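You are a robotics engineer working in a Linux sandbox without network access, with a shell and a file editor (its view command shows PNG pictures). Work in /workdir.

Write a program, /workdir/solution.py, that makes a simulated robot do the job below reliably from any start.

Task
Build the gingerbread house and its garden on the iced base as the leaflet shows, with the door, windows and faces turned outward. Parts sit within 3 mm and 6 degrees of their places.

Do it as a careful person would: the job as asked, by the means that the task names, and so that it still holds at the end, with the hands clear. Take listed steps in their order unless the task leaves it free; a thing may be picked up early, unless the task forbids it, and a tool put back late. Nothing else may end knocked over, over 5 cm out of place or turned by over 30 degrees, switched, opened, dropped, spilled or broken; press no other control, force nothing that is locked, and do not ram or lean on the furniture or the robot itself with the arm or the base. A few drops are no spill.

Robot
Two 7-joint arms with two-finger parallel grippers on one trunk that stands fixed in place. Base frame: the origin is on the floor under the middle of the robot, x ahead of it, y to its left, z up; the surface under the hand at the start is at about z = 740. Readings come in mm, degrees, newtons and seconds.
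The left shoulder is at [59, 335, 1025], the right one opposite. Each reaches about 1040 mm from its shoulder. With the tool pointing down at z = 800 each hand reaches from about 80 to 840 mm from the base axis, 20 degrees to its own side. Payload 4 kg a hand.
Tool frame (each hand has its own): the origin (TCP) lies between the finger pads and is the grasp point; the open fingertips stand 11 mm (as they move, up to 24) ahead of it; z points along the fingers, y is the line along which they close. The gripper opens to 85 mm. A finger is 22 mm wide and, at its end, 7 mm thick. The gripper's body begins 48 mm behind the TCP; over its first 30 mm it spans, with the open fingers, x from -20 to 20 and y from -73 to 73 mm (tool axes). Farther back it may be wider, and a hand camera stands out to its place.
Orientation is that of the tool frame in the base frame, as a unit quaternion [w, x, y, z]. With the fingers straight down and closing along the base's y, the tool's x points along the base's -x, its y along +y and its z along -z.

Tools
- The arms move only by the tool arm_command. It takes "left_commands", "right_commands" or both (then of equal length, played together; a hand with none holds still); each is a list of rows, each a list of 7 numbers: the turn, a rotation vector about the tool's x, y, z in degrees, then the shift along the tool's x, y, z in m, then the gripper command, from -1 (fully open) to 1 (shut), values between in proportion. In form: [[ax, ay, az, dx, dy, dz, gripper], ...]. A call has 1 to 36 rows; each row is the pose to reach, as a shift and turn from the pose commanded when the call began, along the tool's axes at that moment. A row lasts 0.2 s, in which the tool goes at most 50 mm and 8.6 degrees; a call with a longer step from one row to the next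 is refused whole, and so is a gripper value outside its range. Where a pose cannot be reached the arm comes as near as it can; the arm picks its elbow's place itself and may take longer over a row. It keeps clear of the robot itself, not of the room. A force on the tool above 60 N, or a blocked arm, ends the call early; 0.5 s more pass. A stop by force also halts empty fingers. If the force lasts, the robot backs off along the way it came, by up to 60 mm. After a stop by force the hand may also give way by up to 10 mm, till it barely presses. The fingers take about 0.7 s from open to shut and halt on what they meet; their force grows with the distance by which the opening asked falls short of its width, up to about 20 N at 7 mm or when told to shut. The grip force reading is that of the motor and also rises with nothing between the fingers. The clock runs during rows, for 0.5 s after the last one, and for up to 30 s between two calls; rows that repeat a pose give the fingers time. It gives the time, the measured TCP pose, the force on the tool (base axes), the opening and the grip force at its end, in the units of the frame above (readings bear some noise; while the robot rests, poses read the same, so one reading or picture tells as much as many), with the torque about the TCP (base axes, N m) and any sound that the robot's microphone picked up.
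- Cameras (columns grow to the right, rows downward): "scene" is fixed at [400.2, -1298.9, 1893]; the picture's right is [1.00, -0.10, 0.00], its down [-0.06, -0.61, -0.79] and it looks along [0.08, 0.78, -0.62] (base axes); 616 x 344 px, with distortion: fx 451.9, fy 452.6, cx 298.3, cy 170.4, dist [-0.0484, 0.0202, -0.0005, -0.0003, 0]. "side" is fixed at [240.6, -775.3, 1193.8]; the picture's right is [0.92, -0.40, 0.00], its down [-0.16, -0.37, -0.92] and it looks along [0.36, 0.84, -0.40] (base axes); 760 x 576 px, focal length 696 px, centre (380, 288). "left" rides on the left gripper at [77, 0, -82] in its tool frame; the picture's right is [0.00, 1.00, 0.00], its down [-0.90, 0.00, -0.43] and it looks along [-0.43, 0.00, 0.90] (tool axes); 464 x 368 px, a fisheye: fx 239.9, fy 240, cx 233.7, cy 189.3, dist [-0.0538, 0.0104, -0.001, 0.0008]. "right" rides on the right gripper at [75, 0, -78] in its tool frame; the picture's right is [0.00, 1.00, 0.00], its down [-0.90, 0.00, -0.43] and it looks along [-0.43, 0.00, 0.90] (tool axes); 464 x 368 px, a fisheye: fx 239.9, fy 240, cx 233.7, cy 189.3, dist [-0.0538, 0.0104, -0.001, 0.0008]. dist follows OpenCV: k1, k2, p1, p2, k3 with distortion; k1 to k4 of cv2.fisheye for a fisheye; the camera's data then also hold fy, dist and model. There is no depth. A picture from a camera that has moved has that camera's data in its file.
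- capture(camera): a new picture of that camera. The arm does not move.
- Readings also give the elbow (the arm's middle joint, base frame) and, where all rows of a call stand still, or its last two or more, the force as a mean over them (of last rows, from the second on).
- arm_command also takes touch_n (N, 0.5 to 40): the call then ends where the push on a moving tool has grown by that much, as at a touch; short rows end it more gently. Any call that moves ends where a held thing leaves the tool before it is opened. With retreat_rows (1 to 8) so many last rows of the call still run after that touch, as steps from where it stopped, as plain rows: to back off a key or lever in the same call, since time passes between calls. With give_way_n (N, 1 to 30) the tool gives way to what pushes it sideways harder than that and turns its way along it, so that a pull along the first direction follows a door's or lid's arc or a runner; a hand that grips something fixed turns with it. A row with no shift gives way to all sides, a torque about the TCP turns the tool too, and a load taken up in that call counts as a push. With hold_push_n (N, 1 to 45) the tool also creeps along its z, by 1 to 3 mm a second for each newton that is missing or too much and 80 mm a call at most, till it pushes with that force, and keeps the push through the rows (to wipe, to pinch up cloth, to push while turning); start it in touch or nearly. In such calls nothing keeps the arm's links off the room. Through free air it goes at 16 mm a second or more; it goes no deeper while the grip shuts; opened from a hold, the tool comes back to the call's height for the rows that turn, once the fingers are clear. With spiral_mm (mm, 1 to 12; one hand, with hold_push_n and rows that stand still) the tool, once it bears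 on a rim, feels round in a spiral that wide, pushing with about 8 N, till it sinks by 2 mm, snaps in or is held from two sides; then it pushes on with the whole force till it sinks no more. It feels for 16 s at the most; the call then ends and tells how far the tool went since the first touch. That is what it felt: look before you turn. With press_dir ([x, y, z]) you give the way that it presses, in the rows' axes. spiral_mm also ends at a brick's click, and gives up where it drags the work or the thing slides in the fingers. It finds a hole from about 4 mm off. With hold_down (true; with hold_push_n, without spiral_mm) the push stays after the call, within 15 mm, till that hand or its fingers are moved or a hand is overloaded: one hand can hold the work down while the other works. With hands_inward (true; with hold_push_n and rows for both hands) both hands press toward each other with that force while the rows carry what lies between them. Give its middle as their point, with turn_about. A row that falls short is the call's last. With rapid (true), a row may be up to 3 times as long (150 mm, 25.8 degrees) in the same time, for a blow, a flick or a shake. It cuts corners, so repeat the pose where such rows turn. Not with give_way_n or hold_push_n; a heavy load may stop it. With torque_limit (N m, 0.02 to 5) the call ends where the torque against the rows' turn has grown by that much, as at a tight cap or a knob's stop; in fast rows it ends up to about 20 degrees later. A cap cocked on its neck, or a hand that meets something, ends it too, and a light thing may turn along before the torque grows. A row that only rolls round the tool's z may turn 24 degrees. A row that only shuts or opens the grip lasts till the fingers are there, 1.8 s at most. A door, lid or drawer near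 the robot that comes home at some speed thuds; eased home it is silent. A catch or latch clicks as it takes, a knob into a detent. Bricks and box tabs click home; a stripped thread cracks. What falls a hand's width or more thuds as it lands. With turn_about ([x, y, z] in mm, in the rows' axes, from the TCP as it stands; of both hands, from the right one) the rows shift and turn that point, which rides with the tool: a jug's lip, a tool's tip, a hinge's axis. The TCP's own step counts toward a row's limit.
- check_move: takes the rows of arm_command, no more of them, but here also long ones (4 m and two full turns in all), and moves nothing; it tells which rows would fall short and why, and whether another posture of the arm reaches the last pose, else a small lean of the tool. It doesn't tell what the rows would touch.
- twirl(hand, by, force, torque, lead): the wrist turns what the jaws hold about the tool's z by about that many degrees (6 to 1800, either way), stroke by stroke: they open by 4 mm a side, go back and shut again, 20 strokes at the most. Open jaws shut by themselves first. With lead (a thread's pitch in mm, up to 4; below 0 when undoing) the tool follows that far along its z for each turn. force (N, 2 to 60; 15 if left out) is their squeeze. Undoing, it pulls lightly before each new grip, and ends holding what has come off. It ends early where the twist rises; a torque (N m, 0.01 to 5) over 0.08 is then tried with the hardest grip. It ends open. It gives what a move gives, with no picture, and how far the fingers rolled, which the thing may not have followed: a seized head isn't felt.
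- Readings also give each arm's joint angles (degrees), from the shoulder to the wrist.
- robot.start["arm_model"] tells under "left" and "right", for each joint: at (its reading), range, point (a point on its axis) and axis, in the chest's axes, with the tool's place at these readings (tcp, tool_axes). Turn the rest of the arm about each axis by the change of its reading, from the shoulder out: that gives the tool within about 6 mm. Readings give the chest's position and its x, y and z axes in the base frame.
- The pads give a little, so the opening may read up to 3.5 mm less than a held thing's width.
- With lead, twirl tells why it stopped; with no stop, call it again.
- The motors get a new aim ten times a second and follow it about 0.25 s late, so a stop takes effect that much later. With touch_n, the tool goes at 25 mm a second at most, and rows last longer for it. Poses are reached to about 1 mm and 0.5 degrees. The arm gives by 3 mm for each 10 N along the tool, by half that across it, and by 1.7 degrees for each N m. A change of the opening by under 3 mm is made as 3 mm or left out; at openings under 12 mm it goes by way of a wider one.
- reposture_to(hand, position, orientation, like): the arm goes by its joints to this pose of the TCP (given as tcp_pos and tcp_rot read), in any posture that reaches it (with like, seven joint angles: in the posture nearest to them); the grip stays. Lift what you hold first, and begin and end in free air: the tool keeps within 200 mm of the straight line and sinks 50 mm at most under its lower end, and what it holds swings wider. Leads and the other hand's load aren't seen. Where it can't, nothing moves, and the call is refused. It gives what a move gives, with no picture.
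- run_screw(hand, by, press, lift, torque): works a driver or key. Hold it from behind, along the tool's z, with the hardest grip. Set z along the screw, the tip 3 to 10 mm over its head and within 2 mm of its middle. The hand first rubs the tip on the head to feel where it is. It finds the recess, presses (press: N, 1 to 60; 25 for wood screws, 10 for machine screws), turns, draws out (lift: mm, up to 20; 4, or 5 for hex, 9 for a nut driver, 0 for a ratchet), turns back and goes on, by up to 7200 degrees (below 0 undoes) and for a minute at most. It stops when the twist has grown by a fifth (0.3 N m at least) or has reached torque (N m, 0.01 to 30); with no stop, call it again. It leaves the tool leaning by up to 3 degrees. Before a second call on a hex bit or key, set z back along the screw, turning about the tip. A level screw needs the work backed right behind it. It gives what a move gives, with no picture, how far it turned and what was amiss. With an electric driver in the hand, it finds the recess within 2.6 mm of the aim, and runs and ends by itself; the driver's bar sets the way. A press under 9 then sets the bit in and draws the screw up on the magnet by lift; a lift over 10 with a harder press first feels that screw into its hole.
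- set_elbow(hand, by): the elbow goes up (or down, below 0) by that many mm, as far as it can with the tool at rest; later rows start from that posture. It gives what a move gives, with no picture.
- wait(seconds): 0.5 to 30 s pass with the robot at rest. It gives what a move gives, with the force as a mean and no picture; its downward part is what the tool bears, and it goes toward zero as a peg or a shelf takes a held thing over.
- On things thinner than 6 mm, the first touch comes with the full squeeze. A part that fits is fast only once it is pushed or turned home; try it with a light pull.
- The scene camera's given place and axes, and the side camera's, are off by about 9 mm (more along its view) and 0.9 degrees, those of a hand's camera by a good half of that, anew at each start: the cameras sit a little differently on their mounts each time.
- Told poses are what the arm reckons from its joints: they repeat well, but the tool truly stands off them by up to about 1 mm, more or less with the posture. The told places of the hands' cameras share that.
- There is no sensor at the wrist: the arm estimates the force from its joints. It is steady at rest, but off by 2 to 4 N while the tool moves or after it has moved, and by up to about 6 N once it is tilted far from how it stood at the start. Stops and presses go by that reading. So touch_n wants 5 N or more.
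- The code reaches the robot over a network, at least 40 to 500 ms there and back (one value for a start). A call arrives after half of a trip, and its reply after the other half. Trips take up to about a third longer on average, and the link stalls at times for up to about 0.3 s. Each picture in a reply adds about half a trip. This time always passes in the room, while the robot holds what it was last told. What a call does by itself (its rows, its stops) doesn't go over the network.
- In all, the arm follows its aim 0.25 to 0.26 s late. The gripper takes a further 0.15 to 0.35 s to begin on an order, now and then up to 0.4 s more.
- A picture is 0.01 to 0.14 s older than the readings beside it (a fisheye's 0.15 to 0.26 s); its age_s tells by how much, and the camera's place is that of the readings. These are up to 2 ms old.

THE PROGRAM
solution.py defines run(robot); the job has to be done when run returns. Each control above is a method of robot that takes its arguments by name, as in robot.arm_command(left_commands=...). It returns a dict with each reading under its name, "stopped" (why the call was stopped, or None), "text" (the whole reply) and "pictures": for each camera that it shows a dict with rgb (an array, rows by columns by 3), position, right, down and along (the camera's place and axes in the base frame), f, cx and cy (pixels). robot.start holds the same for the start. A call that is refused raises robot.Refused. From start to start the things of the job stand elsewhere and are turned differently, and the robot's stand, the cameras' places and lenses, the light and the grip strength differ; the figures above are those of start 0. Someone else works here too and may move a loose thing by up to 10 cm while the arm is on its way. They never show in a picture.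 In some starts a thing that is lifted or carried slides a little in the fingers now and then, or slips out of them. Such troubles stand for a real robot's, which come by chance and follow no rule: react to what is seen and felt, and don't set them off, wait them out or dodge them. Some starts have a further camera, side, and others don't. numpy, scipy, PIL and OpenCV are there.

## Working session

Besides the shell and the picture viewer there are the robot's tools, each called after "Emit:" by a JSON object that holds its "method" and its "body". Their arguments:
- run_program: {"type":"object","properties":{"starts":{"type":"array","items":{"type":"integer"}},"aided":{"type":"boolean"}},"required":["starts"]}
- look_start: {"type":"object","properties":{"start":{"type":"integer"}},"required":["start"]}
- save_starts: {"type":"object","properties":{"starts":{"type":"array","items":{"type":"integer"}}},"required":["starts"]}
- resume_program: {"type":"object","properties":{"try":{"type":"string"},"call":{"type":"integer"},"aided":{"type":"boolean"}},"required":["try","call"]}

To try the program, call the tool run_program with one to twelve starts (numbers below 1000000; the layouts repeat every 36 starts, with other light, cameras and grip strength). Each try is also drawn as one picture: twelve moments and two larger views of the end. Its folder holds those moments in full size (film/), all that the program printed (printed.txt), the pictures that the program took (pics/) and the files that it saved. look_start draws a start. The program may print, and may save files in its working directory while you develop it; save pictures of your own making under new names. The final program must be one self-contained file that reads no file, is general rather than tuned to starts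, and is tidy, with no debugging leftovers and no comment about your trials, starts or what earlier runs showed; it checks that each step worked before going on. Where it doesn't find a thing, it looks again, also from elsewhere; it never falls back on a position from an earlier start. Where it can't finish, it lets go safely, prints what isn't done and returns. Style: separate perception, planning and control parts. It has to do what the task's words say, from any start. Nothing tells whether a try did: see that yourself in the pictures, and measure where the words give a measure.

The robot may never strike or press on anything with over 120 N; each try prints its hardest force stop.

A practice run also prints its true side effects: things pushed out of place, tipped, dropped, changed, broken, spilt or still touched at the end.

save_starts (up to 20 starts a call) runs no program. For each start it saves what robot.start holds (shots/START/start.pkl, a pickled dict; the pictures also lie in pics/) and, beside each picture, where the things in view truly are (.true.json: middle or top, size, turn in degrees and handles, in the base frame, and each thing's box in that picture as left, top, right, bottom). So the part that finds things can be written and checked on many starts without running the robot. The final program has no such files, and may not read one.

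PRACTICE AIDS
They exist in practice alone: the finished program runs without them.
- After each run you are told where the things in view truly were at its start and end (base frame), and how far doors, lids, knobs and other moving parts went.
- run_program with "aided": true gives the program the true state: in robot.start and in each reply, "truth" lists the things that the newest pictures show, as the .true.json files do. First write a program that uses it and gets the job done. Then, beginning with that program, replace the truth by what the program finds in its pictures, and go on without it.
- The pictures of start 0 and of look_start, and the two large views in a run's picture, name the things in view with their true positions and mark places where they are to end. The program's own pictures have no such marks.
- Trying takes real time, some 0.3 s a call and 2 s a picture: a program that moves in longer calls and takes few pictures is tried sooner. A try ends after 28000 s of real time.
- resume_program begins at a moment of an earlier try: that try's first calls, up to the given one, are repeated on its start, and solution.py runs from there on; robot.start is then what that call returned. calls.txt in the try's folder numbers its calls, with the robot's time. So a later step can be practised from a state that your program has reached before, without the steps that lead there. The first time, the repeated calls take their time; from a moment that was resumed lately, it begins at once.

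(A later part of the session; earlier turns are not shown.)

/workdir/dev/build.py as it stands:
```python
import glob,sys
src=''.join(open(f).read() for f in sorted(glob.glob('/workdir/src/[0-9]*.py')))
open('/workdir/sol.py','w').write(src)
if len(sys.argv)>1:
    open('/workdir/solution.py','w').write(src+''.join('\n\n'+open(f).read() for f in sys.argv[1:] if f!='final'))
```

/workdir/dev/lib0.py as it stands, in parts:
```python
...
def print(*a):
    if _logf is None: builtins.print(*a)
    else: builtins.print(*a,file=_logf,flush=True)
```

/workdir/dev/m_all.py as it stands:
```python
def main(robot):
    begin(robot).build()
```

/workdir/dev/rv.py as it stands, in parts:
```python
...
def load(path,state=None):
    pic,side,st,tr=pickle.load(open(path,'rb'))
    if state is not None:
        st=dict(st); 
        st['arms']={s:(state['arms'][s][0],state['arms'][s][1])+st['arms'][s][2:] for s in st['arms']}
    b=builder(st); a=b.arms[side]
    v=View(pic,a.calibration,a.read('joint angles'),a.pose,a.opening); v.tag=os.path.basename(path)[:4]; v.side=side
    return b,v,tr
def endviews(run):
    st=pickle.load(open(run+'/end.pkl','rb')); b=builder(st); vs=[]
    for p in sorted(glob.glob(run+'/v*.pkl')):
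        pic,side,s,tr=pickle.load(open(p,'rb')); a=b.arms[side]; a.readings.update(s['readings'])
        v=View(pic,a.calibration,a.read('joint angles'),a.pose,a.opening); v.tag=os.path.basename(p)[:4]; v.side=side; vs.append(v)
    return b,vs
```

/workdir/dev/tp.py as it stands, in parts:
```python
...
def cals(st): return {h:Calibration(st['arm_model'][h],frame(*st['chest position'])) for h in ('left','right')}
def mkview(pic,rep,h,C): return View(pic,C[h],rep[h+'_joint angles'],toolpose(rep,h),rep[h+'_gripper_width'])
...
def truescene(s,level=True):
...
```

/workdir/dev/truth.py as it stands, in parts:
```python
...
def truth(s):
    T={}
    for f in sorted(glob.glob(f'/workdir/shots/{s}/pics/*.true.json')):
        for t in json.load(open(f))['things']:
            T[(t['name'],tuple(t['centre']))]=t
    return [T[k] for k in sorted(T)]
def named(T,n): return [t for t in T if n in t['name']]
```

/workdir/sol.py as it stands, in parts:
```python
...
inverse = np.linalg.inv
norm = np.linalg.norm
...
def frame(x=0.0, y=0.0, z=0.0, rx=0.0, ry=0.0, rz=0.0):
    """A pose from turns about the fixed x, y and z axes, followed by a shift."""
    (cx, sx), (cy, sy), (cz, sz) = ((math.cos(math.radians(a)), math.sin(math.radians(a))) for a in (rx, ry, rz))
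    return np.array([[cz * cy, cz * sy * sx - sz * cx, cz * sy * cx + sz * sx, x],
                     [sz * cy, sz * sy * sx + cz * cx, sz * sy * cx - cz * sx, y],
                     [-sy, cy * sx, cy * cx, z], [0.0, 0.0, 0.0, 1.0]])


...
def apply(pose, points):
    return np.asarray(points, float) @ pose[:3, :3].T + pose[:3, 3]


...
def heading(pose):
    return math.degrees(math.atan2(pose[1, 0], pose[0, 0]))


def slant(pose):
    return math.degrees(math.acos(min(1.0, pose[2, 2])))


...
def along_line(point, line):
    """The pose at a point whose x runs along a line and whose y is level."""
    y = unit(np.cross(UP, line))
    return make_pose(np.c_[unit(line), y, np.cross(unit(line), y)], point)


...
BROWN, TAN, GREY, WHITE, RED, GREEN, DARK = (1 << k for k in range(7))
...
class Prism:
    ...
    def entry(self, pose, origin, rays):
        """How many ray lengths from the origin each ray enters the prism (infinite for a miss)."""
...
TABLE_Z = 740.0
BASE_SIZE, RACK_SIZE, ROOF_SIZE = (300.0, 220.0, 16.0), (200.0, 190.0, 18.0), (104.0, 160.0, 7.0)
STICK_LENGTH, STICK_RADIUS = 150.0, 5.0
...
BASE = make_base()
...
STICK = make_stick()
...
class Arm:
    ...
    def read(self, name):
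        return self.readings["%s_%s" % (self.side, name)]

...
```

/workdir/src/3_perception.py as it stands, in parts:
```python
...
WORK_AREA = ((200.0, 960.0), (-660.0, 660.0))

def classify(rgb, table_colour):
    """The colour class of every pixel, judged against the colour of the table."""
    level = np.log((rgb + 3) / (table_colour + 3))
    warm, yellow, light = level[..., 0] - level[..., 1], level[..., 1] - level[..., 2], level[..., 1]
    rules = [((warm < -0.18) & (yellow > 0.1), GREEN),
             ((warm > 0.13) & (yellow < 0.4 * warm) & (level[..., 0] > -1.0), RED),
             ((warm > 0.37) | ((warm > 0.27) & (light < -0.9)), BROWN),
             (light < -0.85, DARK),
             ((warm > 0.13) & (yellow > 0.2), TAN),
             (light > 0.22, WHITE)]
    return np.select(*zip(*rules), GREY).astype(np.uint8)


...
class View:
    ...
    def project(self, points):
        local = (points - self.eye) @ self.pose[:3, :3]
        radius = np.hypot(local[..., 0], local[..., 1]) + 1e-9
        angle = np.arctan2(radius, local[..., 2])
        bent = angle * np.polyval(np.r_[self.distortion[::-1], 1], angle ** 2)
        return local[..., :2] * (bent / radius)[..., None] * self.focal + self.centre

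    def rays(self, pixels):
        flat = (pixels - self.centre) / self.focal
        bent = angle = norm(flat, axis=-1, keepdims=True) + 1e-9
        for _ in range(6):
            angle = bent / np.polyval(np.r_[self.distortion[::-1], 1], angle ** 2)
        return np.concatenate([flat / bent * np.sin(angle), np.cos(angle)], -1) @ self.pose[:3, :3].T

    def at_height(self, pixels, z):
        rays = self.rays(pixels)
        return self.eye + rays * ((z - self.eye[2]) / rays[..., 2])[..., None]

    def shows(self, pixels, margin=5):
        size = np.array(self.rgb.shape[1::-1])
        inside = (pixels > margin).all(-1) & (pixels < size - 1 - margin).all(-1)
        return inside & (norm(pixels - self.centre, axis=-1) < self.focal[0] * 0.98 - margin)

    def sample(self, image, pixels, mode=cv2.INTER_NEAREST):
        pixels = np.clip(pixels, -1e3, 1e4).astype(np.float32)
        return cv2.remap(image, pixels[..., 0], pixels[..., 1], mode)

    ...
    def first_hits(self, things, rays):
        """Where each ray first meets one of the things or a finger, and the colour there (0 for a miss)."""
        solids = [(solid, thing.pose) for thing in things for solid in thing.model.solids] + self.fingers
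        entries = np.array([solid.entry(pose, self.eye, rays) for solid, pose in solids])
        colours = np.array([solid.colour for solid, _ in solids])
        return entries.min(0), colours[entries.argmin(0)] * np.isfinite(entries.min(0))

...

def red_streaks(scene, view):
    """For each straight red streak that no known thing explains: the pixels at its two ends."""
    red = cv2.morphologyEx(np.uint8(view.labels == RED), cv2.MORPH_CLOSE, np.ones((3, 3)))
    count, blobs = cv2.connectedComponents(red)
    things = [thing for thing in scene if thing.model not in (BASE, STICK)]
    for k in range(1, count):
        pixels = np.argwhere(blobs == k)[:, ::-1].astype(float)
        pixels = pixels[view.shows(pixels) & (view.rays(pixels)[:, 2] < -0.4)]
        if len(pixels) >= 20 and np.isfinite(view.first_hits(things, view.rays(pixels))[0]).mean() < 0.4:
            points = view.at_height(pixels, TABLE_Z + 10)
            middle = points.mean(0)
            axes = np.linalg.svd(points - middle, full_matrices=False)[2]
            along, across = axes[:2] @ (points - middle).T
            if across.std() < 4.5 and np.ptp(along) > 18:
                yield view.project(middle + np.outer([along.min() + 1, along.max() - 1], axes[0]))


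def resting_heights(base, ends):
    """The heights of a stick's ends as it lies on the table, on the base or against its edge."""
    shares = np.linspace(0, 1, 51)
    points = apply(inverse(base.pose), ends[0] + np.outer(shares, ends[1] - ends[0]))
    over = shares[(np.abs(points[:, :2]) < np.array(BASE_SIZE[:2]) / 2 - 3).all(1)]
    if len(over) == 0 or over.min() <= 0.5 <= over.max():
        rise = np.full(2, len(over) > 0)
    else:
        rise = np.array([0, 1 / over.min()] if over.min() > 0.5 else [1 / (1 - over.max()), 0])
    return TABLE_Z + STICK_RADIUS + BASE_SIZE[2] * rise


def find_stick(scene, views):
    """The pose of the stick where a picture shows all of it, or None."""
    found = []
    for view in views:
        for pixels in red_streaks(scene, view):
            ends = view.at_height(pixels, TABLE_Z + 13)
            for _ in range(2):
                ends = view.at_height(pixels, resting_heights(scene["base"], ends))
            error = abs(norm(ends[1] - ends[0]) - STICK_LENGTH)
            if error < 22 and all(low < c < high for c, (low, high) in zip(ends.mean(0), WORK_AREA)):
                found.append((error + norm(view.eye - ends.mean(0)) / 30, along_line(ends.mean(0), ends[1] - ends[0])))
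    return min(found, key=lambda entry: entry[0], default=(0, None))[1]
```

View /workdir/v/a.png

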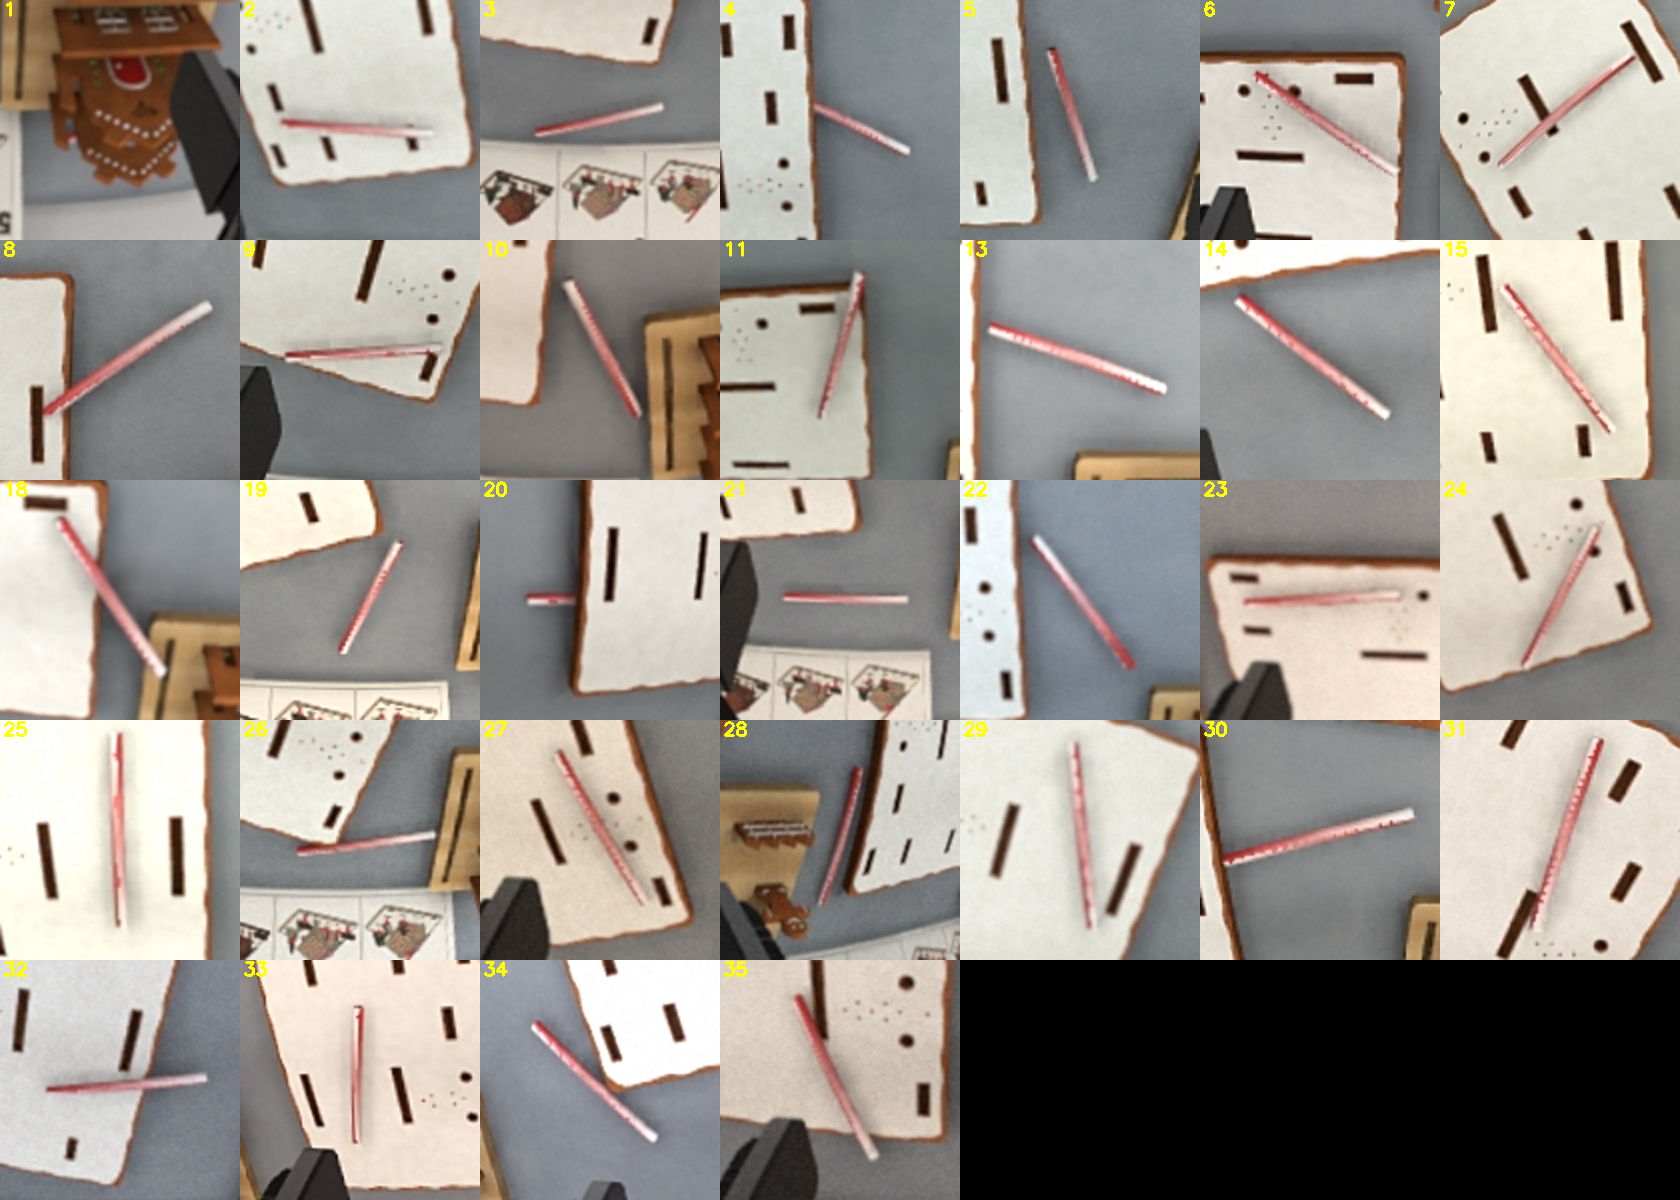

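```bash
cd /workdir && python - <<'E'
import re
s=open('src/3_perception.py').read()
i=s.index('def red_streaks'); 
s=s[:i]+'''def red_streaks(scene, view):
    """For each straight red streak that no known thing explains: its length and the pixels at its two ends."""
    red = cv2.morphologyEx(np.uint8(view.labels == RED), cv2.MORPH_CLOSE, np.ones((3, 3)))
    count, blobs = cv2.connectedComponents(red)
    things = [thing for thing in scene if thing.model not in (BASE, STICK)]
    for k in range(1, count):
        pixels = np.argwhere(blobs == k)[:, ::-1].astype(float)
        pixels = pixels[view.shows(pixels) & (view.rays(pixels)[:, 2] < -0.4)]
        if len(pixels) >= 20 and np.isfinite(view.first_hits(things, view.rays(pixels))[0]).mean() < 0.4:
            points = view.at_height(pixels, TABLE_Z + 10)
            middle = points.mean(0)
            axes = np.linalg.svd(points - middle, full_matrices=False)[2]
            along, across = axes[:2] @ (points - middle).T
            if across.std() < min(8.0, np.ptp(along) / 6) and in_work_area(middle):
                yield np.ptp(along), view.project(middle + np.outer([along.min(), along.max()], axes[0]))


def resting_heights(base, ends):
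    """The heights of a stick's ends as it lies on the table, on the base or against its edge."""
    shares = np.linspace(0, 1, 51)
    points = apply(inverse(base.pose), ends[0] + np.outer(shares, ends[1] - ends[0]))
    over = shares[(np.abs(points[:, :2]) < np.array(BASE_SIZE[:2]) / 2 - 3).all(1)]
    if len(over) < 3 or over.min() <= 0.5 <= over.max():
        rise = np.full(2, len(over) >= 3)
    else:
        rise = np.array([0, 1 / over.min()] if over.min() > 0.5 else [1 / (1 - over.max()), 0])
    return TABLE_Z + STICK_RADIUS + BASE_SIZE[2] * rise


def trace_stick(view, base, pixels):
    """The stick's pose from a streak. It may fade to white at one end, so it is set where the red ends sharply."""
    ends, half = view.at_height(pixels, TABLE_Z + 13), STICK_LENGTH / 2
    shifts, tips = np.arange(-30, 30, 0.25), np.array([[-half, 0, 0], [half, 0, 0]])
    for _ in range(3):
        ends = view.at_height(view.project(ends), resting_heights(base, ends))
        pose, drop = along_line(ends.mean(0), ends[1] - ends[0]), 0
        eye = apply(inverse(pose), view.eye)
        for end in (-half, half):
            outline = half + STICK_RADIUS * abs(eye[0] - end) / norm(eye[1:])
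            for step, across in itertools.product((-3, -2, -1, 1, 2, 3), (-2, 0, 2)):
                line = np.outer(shifts + np.sign(end) * (outline + step), (1, 0, 0)) + (0, across, 0)
                red, green, blue = view.sample(view.rgb, view.project(apply(pose, line))[None], cv2.INTER_LINEAR)[0].T
                drop = drop - np.sign(step) * (red - green - np.abs(green - blue))
        pose = pose @ frame(shifts[drop.argmax()])
        ends = apply(pose, tips)
    return pose


def find_stick(scene, views):
    """The pose of the stick from the nearest picture that shows all of it, or None."""
    found, things = [], [thing for thing in scene if thing.model not in (BASE, STICK)]
    for view in views:
        for length, pixels in red_streaks(scene, view):
            if 0.6 < length / STICK_LENGTH < 1.25:
                pose = trace_stick(view, scene["base"], pixels)
                axis = apply(pose, np.outer(np.linspace(-0.55, 0.55, 12), (STICK_LENGTH, 0, 0)))
                if view.shows(view.project(axis)).all() and (view.first_hits(things, axis - view.eye)[0] > 1).all():
                    found.append((norm(view.eye - pose[:3, 3]), pose))
    return min(found, key=lambda entry: entry[0], default=(0, None))[1]


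'''
s=s.replace('''def classify(rgb''','''def in_work_area(point):
    return all(low < value < high for value, (low, high) in zip(point, WORK_AREA))


def classify(rgb''')
open('src/3_perception.py','w').write(s)
E
python dev/build.py; cat > dev/t8.py <<'E'
from dev.rv import *
b,vs=endviews('runs/014_start3')
for v in vs:
    p=find_stick(b.scene,[v]); print(v.tag,[round(l) for l,_ in red_streaks(b.scene,v)],None if p is None else (p[:3,3],round(heading(p),1)))
for s in range(36):
    st=pickle.load(open(f'shots/{s}/start.pkl','rb')); C=cals(st); sc=truescene(s)
    T=named(truth(s),'stick'); out=[]
    for h in ('left','right'):
        v=mkview(st['pictures'][h],st,h,C); p=find_stick(sc,[v])
        out.append(str([round(l) for l,_ in red_streaks(sc,v)])+(' none' if p is None else ' %s a%.0f s%.0f'%((p[:3,:3].T@(p[:3,3]-T[0]['centre'])).round(1) if T else p[:3,3],(heading(p)-T[0]['yaw'])%180-90 if T else 0,slant(p))))
    print(s,T and (T[0]['centre'],T[0]['tilt']),' | '.join(out))
E
python dev/t8.py 2>&1 || python -m dev.t8
```

```text
v003 [140] (array([751.09,  87.59, 745.  ]), 105.4)
v004 [128, 32, 58] (array([750.94,  87.31, 745.  ]), 105.4)
v007 [122] (array([750.14,  87.31, 745.  ]), 106.5)
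v009 [97] None
v011 [32, 129, 45, 43, 23] (array([749.77,  88.74, 745.  ]), -73.2)
v013 [] None
v015 [127] (array([749.1 ,  88.39, 745.  ]), 105.9)
v018 [124] None
v020 [117] None
v022 [123, 33] (array([748.01,  87.55, 745.  ]), 106.9)
v024 [] None
v026 [130] (array([751.64,  88.46, 745.  ]), -73.0)
0 [] [23, 21, 37, 51] none | [31, 69] none
1 ([826.0, 267.0, 745.0], 0) [20, 22, 50] none | [81, 37] none
2 ([615.0, 66.0, 761.0], 0) [141, 49, 53, 86] [ -7.  -10.2   0. ] a-2 s0 | [135, 48, 85] [ 2.4 -4.9  0. ] a-1 s0
3 ([751.0, 87.0, 745.0], 0) [52, 126, 81, 32, 45] [-1.5  3.9  0. ] a-0 s0 | [79] none
4 ([481.0, 163.0, 745.0], 3) [101, 56, 56] [41.9  1.9  0. ] a-3 s0 | [81, 47, 45, 54] none
5 ([586.0, 150.0, 745.0], 27) [131, 48, 98, 105, 47, 49] [-1.1 -7.5  0. ] a-2 s0 | [141, 77] [-8.1 -5.9  0. ] a-3 s0
6 ([596.0, 185.0, 761.0], 0) [141, 120, 111, 26] [ 9.  -0.9  0. ] a-1 s0 | [160, 48] [ 4.6 -3.2  0. ] a-2 s0
7 ([442.0, -16.0, 761.0], 0) [154, 44, 86, 93, 23, 19, 18, 39, 43] [-7.4 -8.6  0. ] a-2 s0 | [133] [-1.8 -4.2  0. ] a-3 s0
8 ([486.0, 177.0, 754.0], 37) [135, 27, 47, 43] [-5.2 -1.   0.3] a4 s7 | [108, 78] [-7.4 -0.8  0.3] a7 s7
9 ([603.0, 45.0, 761.0], 9) [154, 55, 121, 126, 23, 27, 55, 57] [2.  8.9 0. ] a-2 s0 | [160, 28] [1.8 7.4 0. ] a-3 s0
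10 ([634.0, 258.0, 745.0], 29) [150, 22, 54] [-10.2   5.9   0. ] a-3 s0 | [131, 52, 84] [-6.4 -4.2  0. ] a0 s0
11 ([567.0, 110.0, 761.0], 0) [152, 84, 53, 97] [-8.9 -4.4  0. ] a-3 s0 | [48] none
12 [] [41, 46, 76, 41] none | [47, 74] none
13 ([521.0, 230.0, 745.0], 0) [144, 19, 22, 51, 48] [-0.1  1.5  0. ] a-4 s0 | [146, 36, 80] [-21.1 -13.9   6.3] a-2 s7
14 ([625.0, 54.0, 745.0], 0) [149, 32, 21, 28] [-5. -3.  0.] a-3 s0 | [161, 90] [0.1 5.  0. ] a-2 s0
15 ([559.0, 114.0, 761.0], 9) [151, 35, 47] [ 0.1 -1.1  0. ] a-1 s0 | [131, 49] [-6.2  0.9  0. ] a0 s0
16 ([740.0, 28.0, 757.0], 89) [57, 29, 59] none | [80] none
17 [] [49, 84, 99, 53, 41] none | [46, 45, 75] none
18 ([612.0, 183.0, 762.0], 10) [153, 49, 29] none | [] none
19 ([637.0, 177.0, 745.0], 0) [155, 49, 21, 45, 35] [-5.8  5.9  0. ] a-3 s0 | [47] none
20 ([541.0, -44.0, 745.0], 1) [36, 41, 44, 46] none | [47, 88] none
21 ([744.0, 95.0, 745.0], 0) [55, 100, 93, 123] [7.7 6.2 0. ] a-1 s0 | [127, 78] none
22 ([514.0, 123.0, 745.0], 153) [157, 47, 38] [ 3.5 -0.6  0. ] a2 s0 | [] none
23 ([615.0, 107.0, 761.0], 0) [139] [-2.1  1.7  0. ] a-1 s0 | [131, 47] [-4.   4.5  0. ] a-1 s0
24 ([550.0, 79.0, 761.0], 0) [154, 48, 47, 46, 45] [-5.3 -3.8  0. ] a-1 s0 | [127, 43, 86] [-12.   -1.6   0. ] a-1 s0
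25 ([495.0, 237.0, 761.0], 0) [159, 58, 30] [-5.3 -3.5  0. ] a-2 s0 | [134, 48] none
26 ([717.0, 144.0, 745.0], 9) [51, 125, 23, 49, 56] none | [122, 75] none
27 ([597.0, 155.0, 761.0], 9) [153, 105, 103, 31] [-7.8  4.8  0. ] a-2 s0 | [88, 42] none
28 ([709.0, -203.0, 745.0], 171) [151, 117, 118] [-9.7 -7.1  0. ] a2 s0 | [153] [-0.3  0.3  0. ] a1 s0
29 ([528.0, 98.0, 761.0], 9) [151, 38, 46] [-6.6  1.2  0. ] a-2 s0 | [121, 77] [  0.4 -23.    0. ] a-1 s0
30 ([528.0, 216.0, 745.0], 9) [150, 75, 57, 28, 30] [-3.2  5.   0. ] a-3 s0 | [116] none
31 ([535.0, 33.0, 761.0], 9) [154, 28, 24, 25, 51, 50] [-3.3  0.   0. ] a-2 s0 | [129, 87] [ -3.8 -12.9   0. ] a-2 s0
32 ([597.0, 127.0, 761.0], 0) [133, 53, 48, 34] [-3.4  3.7  0. ] a-1 s0 | [] none
33 ([561.0, 22.0, 761.0], 9) [159, 48, 36, 53] [ 1.  -4.9  0. ] a-3 s0 | [132, 26, 29, 74] [-5.  -3.4  0. ] a-2 s0
34 ([614.0, -46.0, 745.0], 0) [138, 22, 24, 19, 37, 52] [-5.  -7.5  0. ] a-2 s0 | [151, 84] [-3.1  5.5  0. ] a-1 s0
35 ([633.0, 49.0, 761.0], 9) [152, 32, 26, 24, 46] [-1.2 -5.2  0. ] a-1 s0 | [132] [-6.3  4.4  0. ] a-0 s0
```

```bash
cd /workdir && python dev/build.py dev/hook.py dev/m_all.py
```

```text
(no output)
```

Emit:
{"method": "run_program", "body": {"starts": [14], "aided": true}}

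```text
start 14: the program ran to its end; ended at 368 s after 205 calls; force stops 0; side effects: gb gable broken; gb ridge broken; gb fence1 is still touched; picture: runs/015_start14/film.png
truly, at the start (base frame, mm): iced gingerbread base middle [448.0, 12.0, 748.0], turned 98.0 degrees; gingerbread wall middle [662.0, 334.0, 783.0], turned -91.0 degrees; gingerbread wall middle [710.0, 334.0, 783.0], turned -91.0 degrees; gingerbread door gable middle [758.0, 333.0, 813.0], turned -91.0 degrees; gingerbread window gable middle [805.0, 332.0, 813.0], turned -91.0 degrees; gingerbread fence middle [660.0, -315.0, 770.0], turned -83.0 degrees; gingerbread fence middle [672.0, -418.0, 770.0], turned -83.0 degrees; gingerbread man middle [722.0, -289.0, 787.0], turned -83.0 degrees; snowman cookie middle [731.0, -364.0, 781.0], turned -83.0 degrees; forked tree cookie middle [789.0, -299.0, 790.0], turned -83.0 degrees; pointed tree cookie middle [801.0, -403.0, 794.0], turned -83.0 degrees; gingerbread roof middle [467.0, 296.0, 753.0], turned 167.0 degrees; candy cane middle [721.0, -445.0, 784.0], turned -83.0 degrees; gingerbread roof middle [492.0, -266.0, 753.0], turned -22.0 degrees; candy cane middle [761.0, -440.0, 784.0], turned -83.0 degrees; peppermint stick middle [625.0, 54.0, 745.0], turned 138.0 degrees
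truly, at the end (base frame, mm): iced gingerbread base middle [448.0, 12.0, 748.0], turned 98.0 degrees; gingerbread wall middle [425.0, -71.0, 793.0], turned 7.0 degrees; gingerbread wall middle [410.0, 26.0, 793.0], turned -170.0 degrees; gingerbread door gable middle [466.0, -15.0, 811.0], turned 99.0 degrees; gingerbread window gable middle [-7899.0, 7797.0, -59945.0], turned -91.0 degrees; gingerbread fence middle [524.0, 132.0, 768.0], turned 98.0 degrees; gingerbread fence middle [556.0, -80.0, 789.0], turned 99.0 degrees; gingerbread man middle [514.0, 62.0, 785.0], turned 98.0 degrees; snowman cookie middle [468.0, 121.0, 779.0], turned 98.0 degrees; forked tree cookie middle [383.0, 109.0, 788.0], turned 98.0 degrees; pointed tree cookie middle [801.0, -403.0, 794.0], turned -83.0 degrees; gingerbread roof middle [410.0, 28.0, 849.0], turned 92.0 degrees; candy cane middle [721.0, -445.0, 784.0], turned -83.0 degrees; gingerbread roof middle [426.0, -74.0, 849.0], turned -73.0 degrees; candy cane middle [761.0, -440.0, 784.0], turned -83.0 degrees; peppermint stick middle [416.0, -24.0, 864.0], turned 101.0 degrees
Traceback (most recent call last):
  File "solution.py", line 1400, in run
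    try: main(robot)
         ~~~~^^^^^^^
  File "solution.py", line 1407, in main
    begin(robot).build()
    ~~~~~~~~~~~~~~~~~~^^
  File "solution.py", line 1312, in build
    self.fill(places)
    ~~~~~~~~~^^^^^^^^
  File "solution.py", line 1305, in fill
    self.put(plan, self.base)
    ~~~~~~~~^^^^^^^^^^^^^^^^^
  File "solution.py", line 1354, in g
    r = f(*a, **k)
  File "solution.py", line 1279, in put
    raise Trouble("the base has moved")
<run_path>.Trouble: the base has moved
```

```bash
cd /workdir; sed -n '/PICK/,$p' runs/015_start14/log.txt | sed -e 's/ j \[.*\] tw/ tw/' -e 's/  */ /g' | cut -c1-170 | head -120
```

```text
PICK door gable left call 28 cost 0.8 lean 0 hold [ -0. 0. 115.38 0. -0. 0. ] cpu 16
 move 29 left [757.25 332.69 927.08] err [-1.12 -0.59 -0.56 0.09 0.12 0.19] F [-0.5, -0.8, 2.5] w 23.1 tw -92 t 66.7 
 look v030 left t 66.7
 fit wall rack [ 0.52 0.09 -0.9 -0. 0. -0.35] 367/469
 fit door gable [ 0.22 -0.66 0.04 -0.43 0.32 -0.1 ] 82/123
 move 31 left [758.07 330.92 907.51] err [-0.44 0.58 0.17 0.08 -0.13 0.06] F [0.3, -0.5, 2.6] w 23.1 tw -92 t 68.3 
 move 32 left [757.91 331.13 872.51] err [-0.64 0.23 -0.26 -0.23 -0.05 0.05] F [0.6, -0.1, 0.6] w 23.1 tw -93 t 70.0 
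 grip 33 left 6.4 7.1 1.4
 move 34 left [758.08 330.59 887.76] err [0.29 0.11 0.41 0. 0. 0. ] F [0.7, -0.5, 2.5] w 6.8 tw -93 t 73.1 
PUT door gable call 34
 move 36 left [468.35 -14.8 891.31] err [-0.36 -0.36 1. 0.29 -0.22 -0.27] F [1.2, 0.3, 1.3] w 6.8 tw 27 t 79.9 
 look v037 left t 79.9
 true held gingerbread door gable off [-1.53 -0.26 -1.52] yaw 99.0 98.8 tilt 1 0.4
 fit door gable [-0.87 -1.26 -0.78 -0.28 -0.5 0.03] 39/66
 fit base [-0.41 0.2 -0.33 -0. -0. 0.01] 159/166
 move 38 left [467.03 -16.16 884.52] err [ 0.22 0.1 -0.09 -0.19 -0.26 -0.22] F [0.4, -0.9, 1.3] w 6.8 tw 27 t 81.5 
 move 39 left [467.03 -16.16 870.52] err [ 0.25 -0.72 0.03 -0.11 -0.17 0.27] F [0.1, -0.2, 0.9] w 6.8 tw 27 t 83.2 
 look v040 left t 83.2
 true held gingerbread door gable off [-0.74 0.79 -0.56] yaw 98.0 98.2 tilt 0 0.2
 fit door gable [-0.07 0.25 -0.69 0.15 0.05 0.32] 48/72
 grip 41 left 15 15.0 0.0
 move 42 left [467.86 -16.32 920.5 ] err [ 0.01 -0.16 -0.74 -0.01 0. 0.01] F [0.3, 0.8, 2.0] w 15.0 tw 28 t 86.9 
 look v043 left t 86.9
 fit door gable [ 0.19 0.58 0.01 -0.05 -0.18 0.41] 111/121
 DONE door gable est err [ 0.27 0.06 0.68 -0.09 -0.31 -0.18]
 true gingerbread door gable off [0.67 0.18 0.53] yaw 98.0 98.5 tilt 0
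PICK window gable left call 43 cost 2.3 lean 6 hold [ 0. -0. 115.38 0. -0. 180. ] cpu 17
 move 44 left [787.81 331.34 926.53] err [-0.08 -0.58 0.53 -0.11 0.16 0.1 ] F [0.3, 1.1, 2.8] w 22.8 tw 88 t 90.6 
 look v045 left t 90.6
 fit wall rack [-0. 1.08 -0.85 0.01 0.01 0.26] 325/374
 fit window gable [ 0.17 0.34 0.05 0.21 -0.04 -0.32] 90/95
 move 46 left [790.8 331.54 906.71] err [ 0.63 -0.03 0.64 -0.08 0.11 0.04] F [0.0, -0.3, 2.6] w 22.8 tw 88 t 92.2 
 !! call 47 arm_command None ['heard: crash']
 move 47 left [794.58 331.43 871.91] err [ 0.51 -0.11 -1.46 0.08 0.11 0.03] F [0.2, 0.3, -0.2] w 22.8 tw 87 t 93.9 
 grip 48 left 6.4 6.1 0.0
 move 49 left [792.96 331.68 886.88] err [-0.15 0.01 0.51 -0. 0. 0. ] F [0.7, 0.3, 2.1] w 6.1 tw 87 t 96.8 
PUT window gable call 49
 move 50 left [369.35 -30.24 891.1 ] err [-0.22 0.67 1.12 0.08 0.15 -0.11] F [2.5, -1.1, 3.0] w 6.1 tw 15 t 102.0 
 look v051 left t 102.0
 true held gingerbread door gable off [ -0.53 -100.38 18.48] yaw 98.0 -81.4 tilt 0 0.2
 fit window gable [-0.13 -0.81 0.04 -0.25 -0.06 -0.02] 12/54
 fit base [ 0.63 -0.56 -0.92 -0.01 0.01 -0.27] 217/235
 move 52 left [368.76 -29.38 884.54] err [-0.09 -0.42 0.57 -0.11 0.17 0.17] F [1.1, 0.8, 3.9] w 6.1 tw 16 t 103.6 
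 move 53 left [368.76 -29.38 870.54] err [-0.05 -0.03 0.38 -0.09 0.01 0.08] F [-0.1, -0.2, 2.0] w 6.1 tw 15 t 105.3 
 look v054 left t 105.3
 true held gingerbread door gable off [ -0.23 -99.47 -1.23] yaw 98.0 -81.8 tilt 0 0.1
 fit window gable [-0.33 0.18 0.06 -0.3 -0.17 0.11] 16/50
 grip 55 left 15 15.3 0.1
 move 56 left [369.24 -29.51 920.46] err [-0.11 0.21 -0.15 -0.01 0.01 0.01] F [-0.3, 0.2, 1.7] w 15.3 tw 17 t 109.1 
 look v057 left t 109.1
 fit window gable [-0. -0.04 -0.04 0.21 0.12 -0.03] 21/124
 DONE window gable est err [-0.68 -0.92 -0.49 -0.19 0.28 -0.23]
 true gingerbread door gable off [-0.1 99.41 1.12] yaw 98.0 -81.8 tilt 0
PICK rear wall left call 57 cost 0.0 lean 0 hold [-0. 0. 74.38 0. -0. 0. ] cpu 18
 move 59 left [710.73 332.93 874.53] err [-0.34 0.23 -0.91 0.18 -0.07 0.22] F [0.1, 0.3, 2.0] w 23.1 tw -97 t 115.6 
 look v060 left t 115.6
 fit wall rack [-0.65 -1.63 -1.24 0. 0. -0.12] 201/236
 fit rear wall [ 0.29 -0.49 0.06 -0.31 -0.08 0.03] 83/86
 move 61 left [709.26 333.54 854.2 ] err [ 0.85 -0.68 -0.34 -0.14 0.02 -0.35] F [0.6, -0.2, 2.8] w 23.1 tw -98 t 117.2 
 move 62 left [709.07 333.49 819.2 ] err [ 0.41 -0.04 -0.33 -0.15 0.02 -0.36] F [0.5, -0.9, 2.1] w 23.1 tw -98 t 118.8 
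 grip 63 left 6.4 6.8 2.7
 move 64 left [709.09 333.93 834.63] err [-0.02 -0.16 -0.1 0. 0. 0. ] F [0.8, 1.9, 1.5] w 6.8 tw -98 t 121.7 
PUT right wall call 64
 move 65 left [412.34 27.37 917.88] err [-0.64 0.17 1.11 0.29 0.17 -0.01] F [1.5, -0.2, 2.5] w 6.8 tw -66 t 125.2 
 look v066 left t 125.2
 true held gingerbread wall off [-1.3 -0.94 -1.04] yaw -172.0 -171.7 tilt 0 0.3
 fit rear wall [-0.02 -1.4 0.19 -0.36 -0.2 -0.32] 26/58
 fit base [ 0.23 -0.43 -0.95 0.05 -0. 0.53] 250/351
 move 67 left [412.96 25.86 912.08] err [ 0.02 -0.25 0.21 -0.06 -0.07 0.07] F [-1.0, -0.9, 2.4] w 6.8 tw -66 t 126.8 
 move 68 left [412.89 25.85 830.08] err [-0.6 -0.32 0.49 -0.06 -0.06 0.07] F [1.0, -0.4, 3.3] w 6.8 tw -70 t 131.9 
 look v069 left t 131.9
 true held gingerbread wall off [-0.63 0.34 -1.4 ] yaw -172.0 -171.3 tilt 0 0.1
 fit rear wall [ 0. 0.38 0.03 0.02 -0.02 0.09] 15/18
 grip 70 left 15 15.0 0.1
 move 71 left [412.46 26.03 879.99] err [-0. -0.47 -0.35 -0. -0. 0.01] F [0.6, -0.5, 3.2] w 15.0 tw -67 t 135.7 
 look v072 left t 135.7
 fit rear wall [-0. -0. -0. 0.17 -0.03 -0.08] 44/49
 DONE right wall est err [ 0.69 0.11 -0.52 0.22 -0.11 -0.23]
 true gingerbread wall off [1.27 0.05 0.91] yaw -172.0 -171.2 tilt 0
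PICK front wall left call 72 cost 0.0 lean 0 hold [ 0. -0. 74.38 0. -0. 180. ] cpu 19
 move 73 left [661.16 334.62 874.14] err [-0.41 -0.18 -0.45 -0.11 -0.03 0.02] F [-0.5, 0.4, 2.8] w 22.8 tw 80 t 139.8 
 look v074 left t 139.8
 fit wall rack [-0.69 0.56 -1.18 -0.01 -0. -0.21] 179/212
 fit front wall [ 0.44 0.02 -0.08 -0. 0.02 -0.14] 96/111
 move 75 left [661.81 335.08 854.14] err [ 0.24 0.04 0.15 -0.02 -0.09 0.15] F [1.6, 0.8, 2.6] w 22.8 tw 80 t 141.4 
 move 76 left [661.81 335.09 819.14] err [ 0.33 0.3 -0.33 -0.02 -0.1 0.14] F [0.7, 0.7, 3.7] w 22.8 tw 79 t 143.1 
 grip 77 left 6.4 7.1 4.6
 move 78 left [661.5 334.76 834.66] err [0.21 0.21 0.09 0. 0. 0.16] F [-0.8, 0.0, 1.4] w 7.1 tw 80 t 146.0 
PUT left wall call 78
 move 79 left [427.92 -71.52 917.99] err [-0.28 0.61 0.62 0.1 -0.01 -0.27] F [1.4, 0.1, 0.7] w 6.8 tw -69 t 150.3 
 look v080 left t 150.3
 true held gingerbread wall off [ 1.79 -0.89 -1.54] yaw 9.0 9.0 tilt 0 0.1
 fit front wall [ 1.04 -1.03 -0.11 -0.28 1.19 -0.43] 26/47
 fit base [-0.3 0.62 -0.92 0.04 -0. -0.07] 261/345
 move 81 left [426.58 -73.08 911.92] err [ 1.17 0.66 -0.28 -0. 0.37 0.14] F [0.0, 0.4, 3.2] w 6.8 tw -68 t 152.0 
 move 82 left [426.52 -73.09 829.92] err [ 0.18 0.76 -0.61 0.26 -0.06 0.02] F [-0.3, 0.4, 6.0] w 7.1 tw -70 t 157.1 
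 look v083 left t 157.1
 true held gingerbread wall off [ 0. -0.53 -1.28] yaw 8.0 8.7 tilt 1 0.3
 fit front wall [ 0.23 -0.14 0.29 -0.01 0.02 0.09] 18/24
 grip 84 left 15 15.0 0.0
 move 85 left [427.44 -73.62 880.22] err [ 0.42 0.14 -0.15 0.01 -0.12 -0.11] F [-0.5, 0.3, 2.6] w 15.0 tw -68 t 160.9 
 look v086 left t 160.9
 fit front wall [ 0.15 0.36 -0.01 -0.24 -0. -0.01] 60/62
 DONE left wall est err [ 0.5 0.06 0.3 -0. 0.04 -0.12]
 true gingerbread wall off [ 0.19 -0.08 0.89] yaw 8.0 8.7 tilt 0
PICK second roof right call 86 cost 0.2 lean 0 hold [ 0. -0. 32.18 0. -0. 180. ] cpu 20
 move 87 left [ 340. 430. 1040.] err [ 0.37 -0.38 0.81 -0.37 -0.18 -0.1 ] F [0.0, -0.8, 2.9] w 15.0 tw -68 t 165.6 
 move 88 right [ 493.18 -266.42 826.66] err [-0.79 -0.06 0.12 -0.2 -0.1 -0.01] F [0.5, 0.4, -2.5] w 36.7 tw 53 t 169.5 
 look v089 right t 169.5
 fit second roof [-0.37 0.09 -1.12 -0. -0.01 0.03] 268/287
 move 90 right [ 492.86 -266.19 806.06] err [-0.02 -0.11 -0.07 -0.2 -0.11 0.02] F [-1.0, 0.8, -0.3] w 36.7 tw 54 t 171.1 
 move 91 right [ 492.86 -266.19 771.06] err [-0.18 -0.03 0.14 -0.09 -0.13 0.02] F [0.3, 1.1, -0.3] w 36.7 tw 57 t 172.7 
 grip 92 right 17.5 20.4 12.3
 move 93 right [ 492.83 -266.25 786.42] err [-0.24 -0.51 -0.21 0. -0. -0. ] F [-1.1, -1.2, -2.6] w 20.4 tw 56 t 176.3 
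PUT left roof call 93
 move 94 right [430.69 -96.92 884.74] err [-0.13 0.42 -0. -0.03 0.09 -0.38] F [-1.1, -0.6, -4.9] w 20.4 tw 61 t 179.6 
 look v095 right t 179.6
 true held gingerbread roof off [ 0.99 0.58 -2.04] yaw -81.0 -80.9 tilt 40 39.9
 fit second roof [ 0.2 0.32 -0.31 0.18 0.68 0.13] 167/203
 fit base [ 0.45 -0.78 -0.73 -0. -0.01 -0.38] 98/152
```

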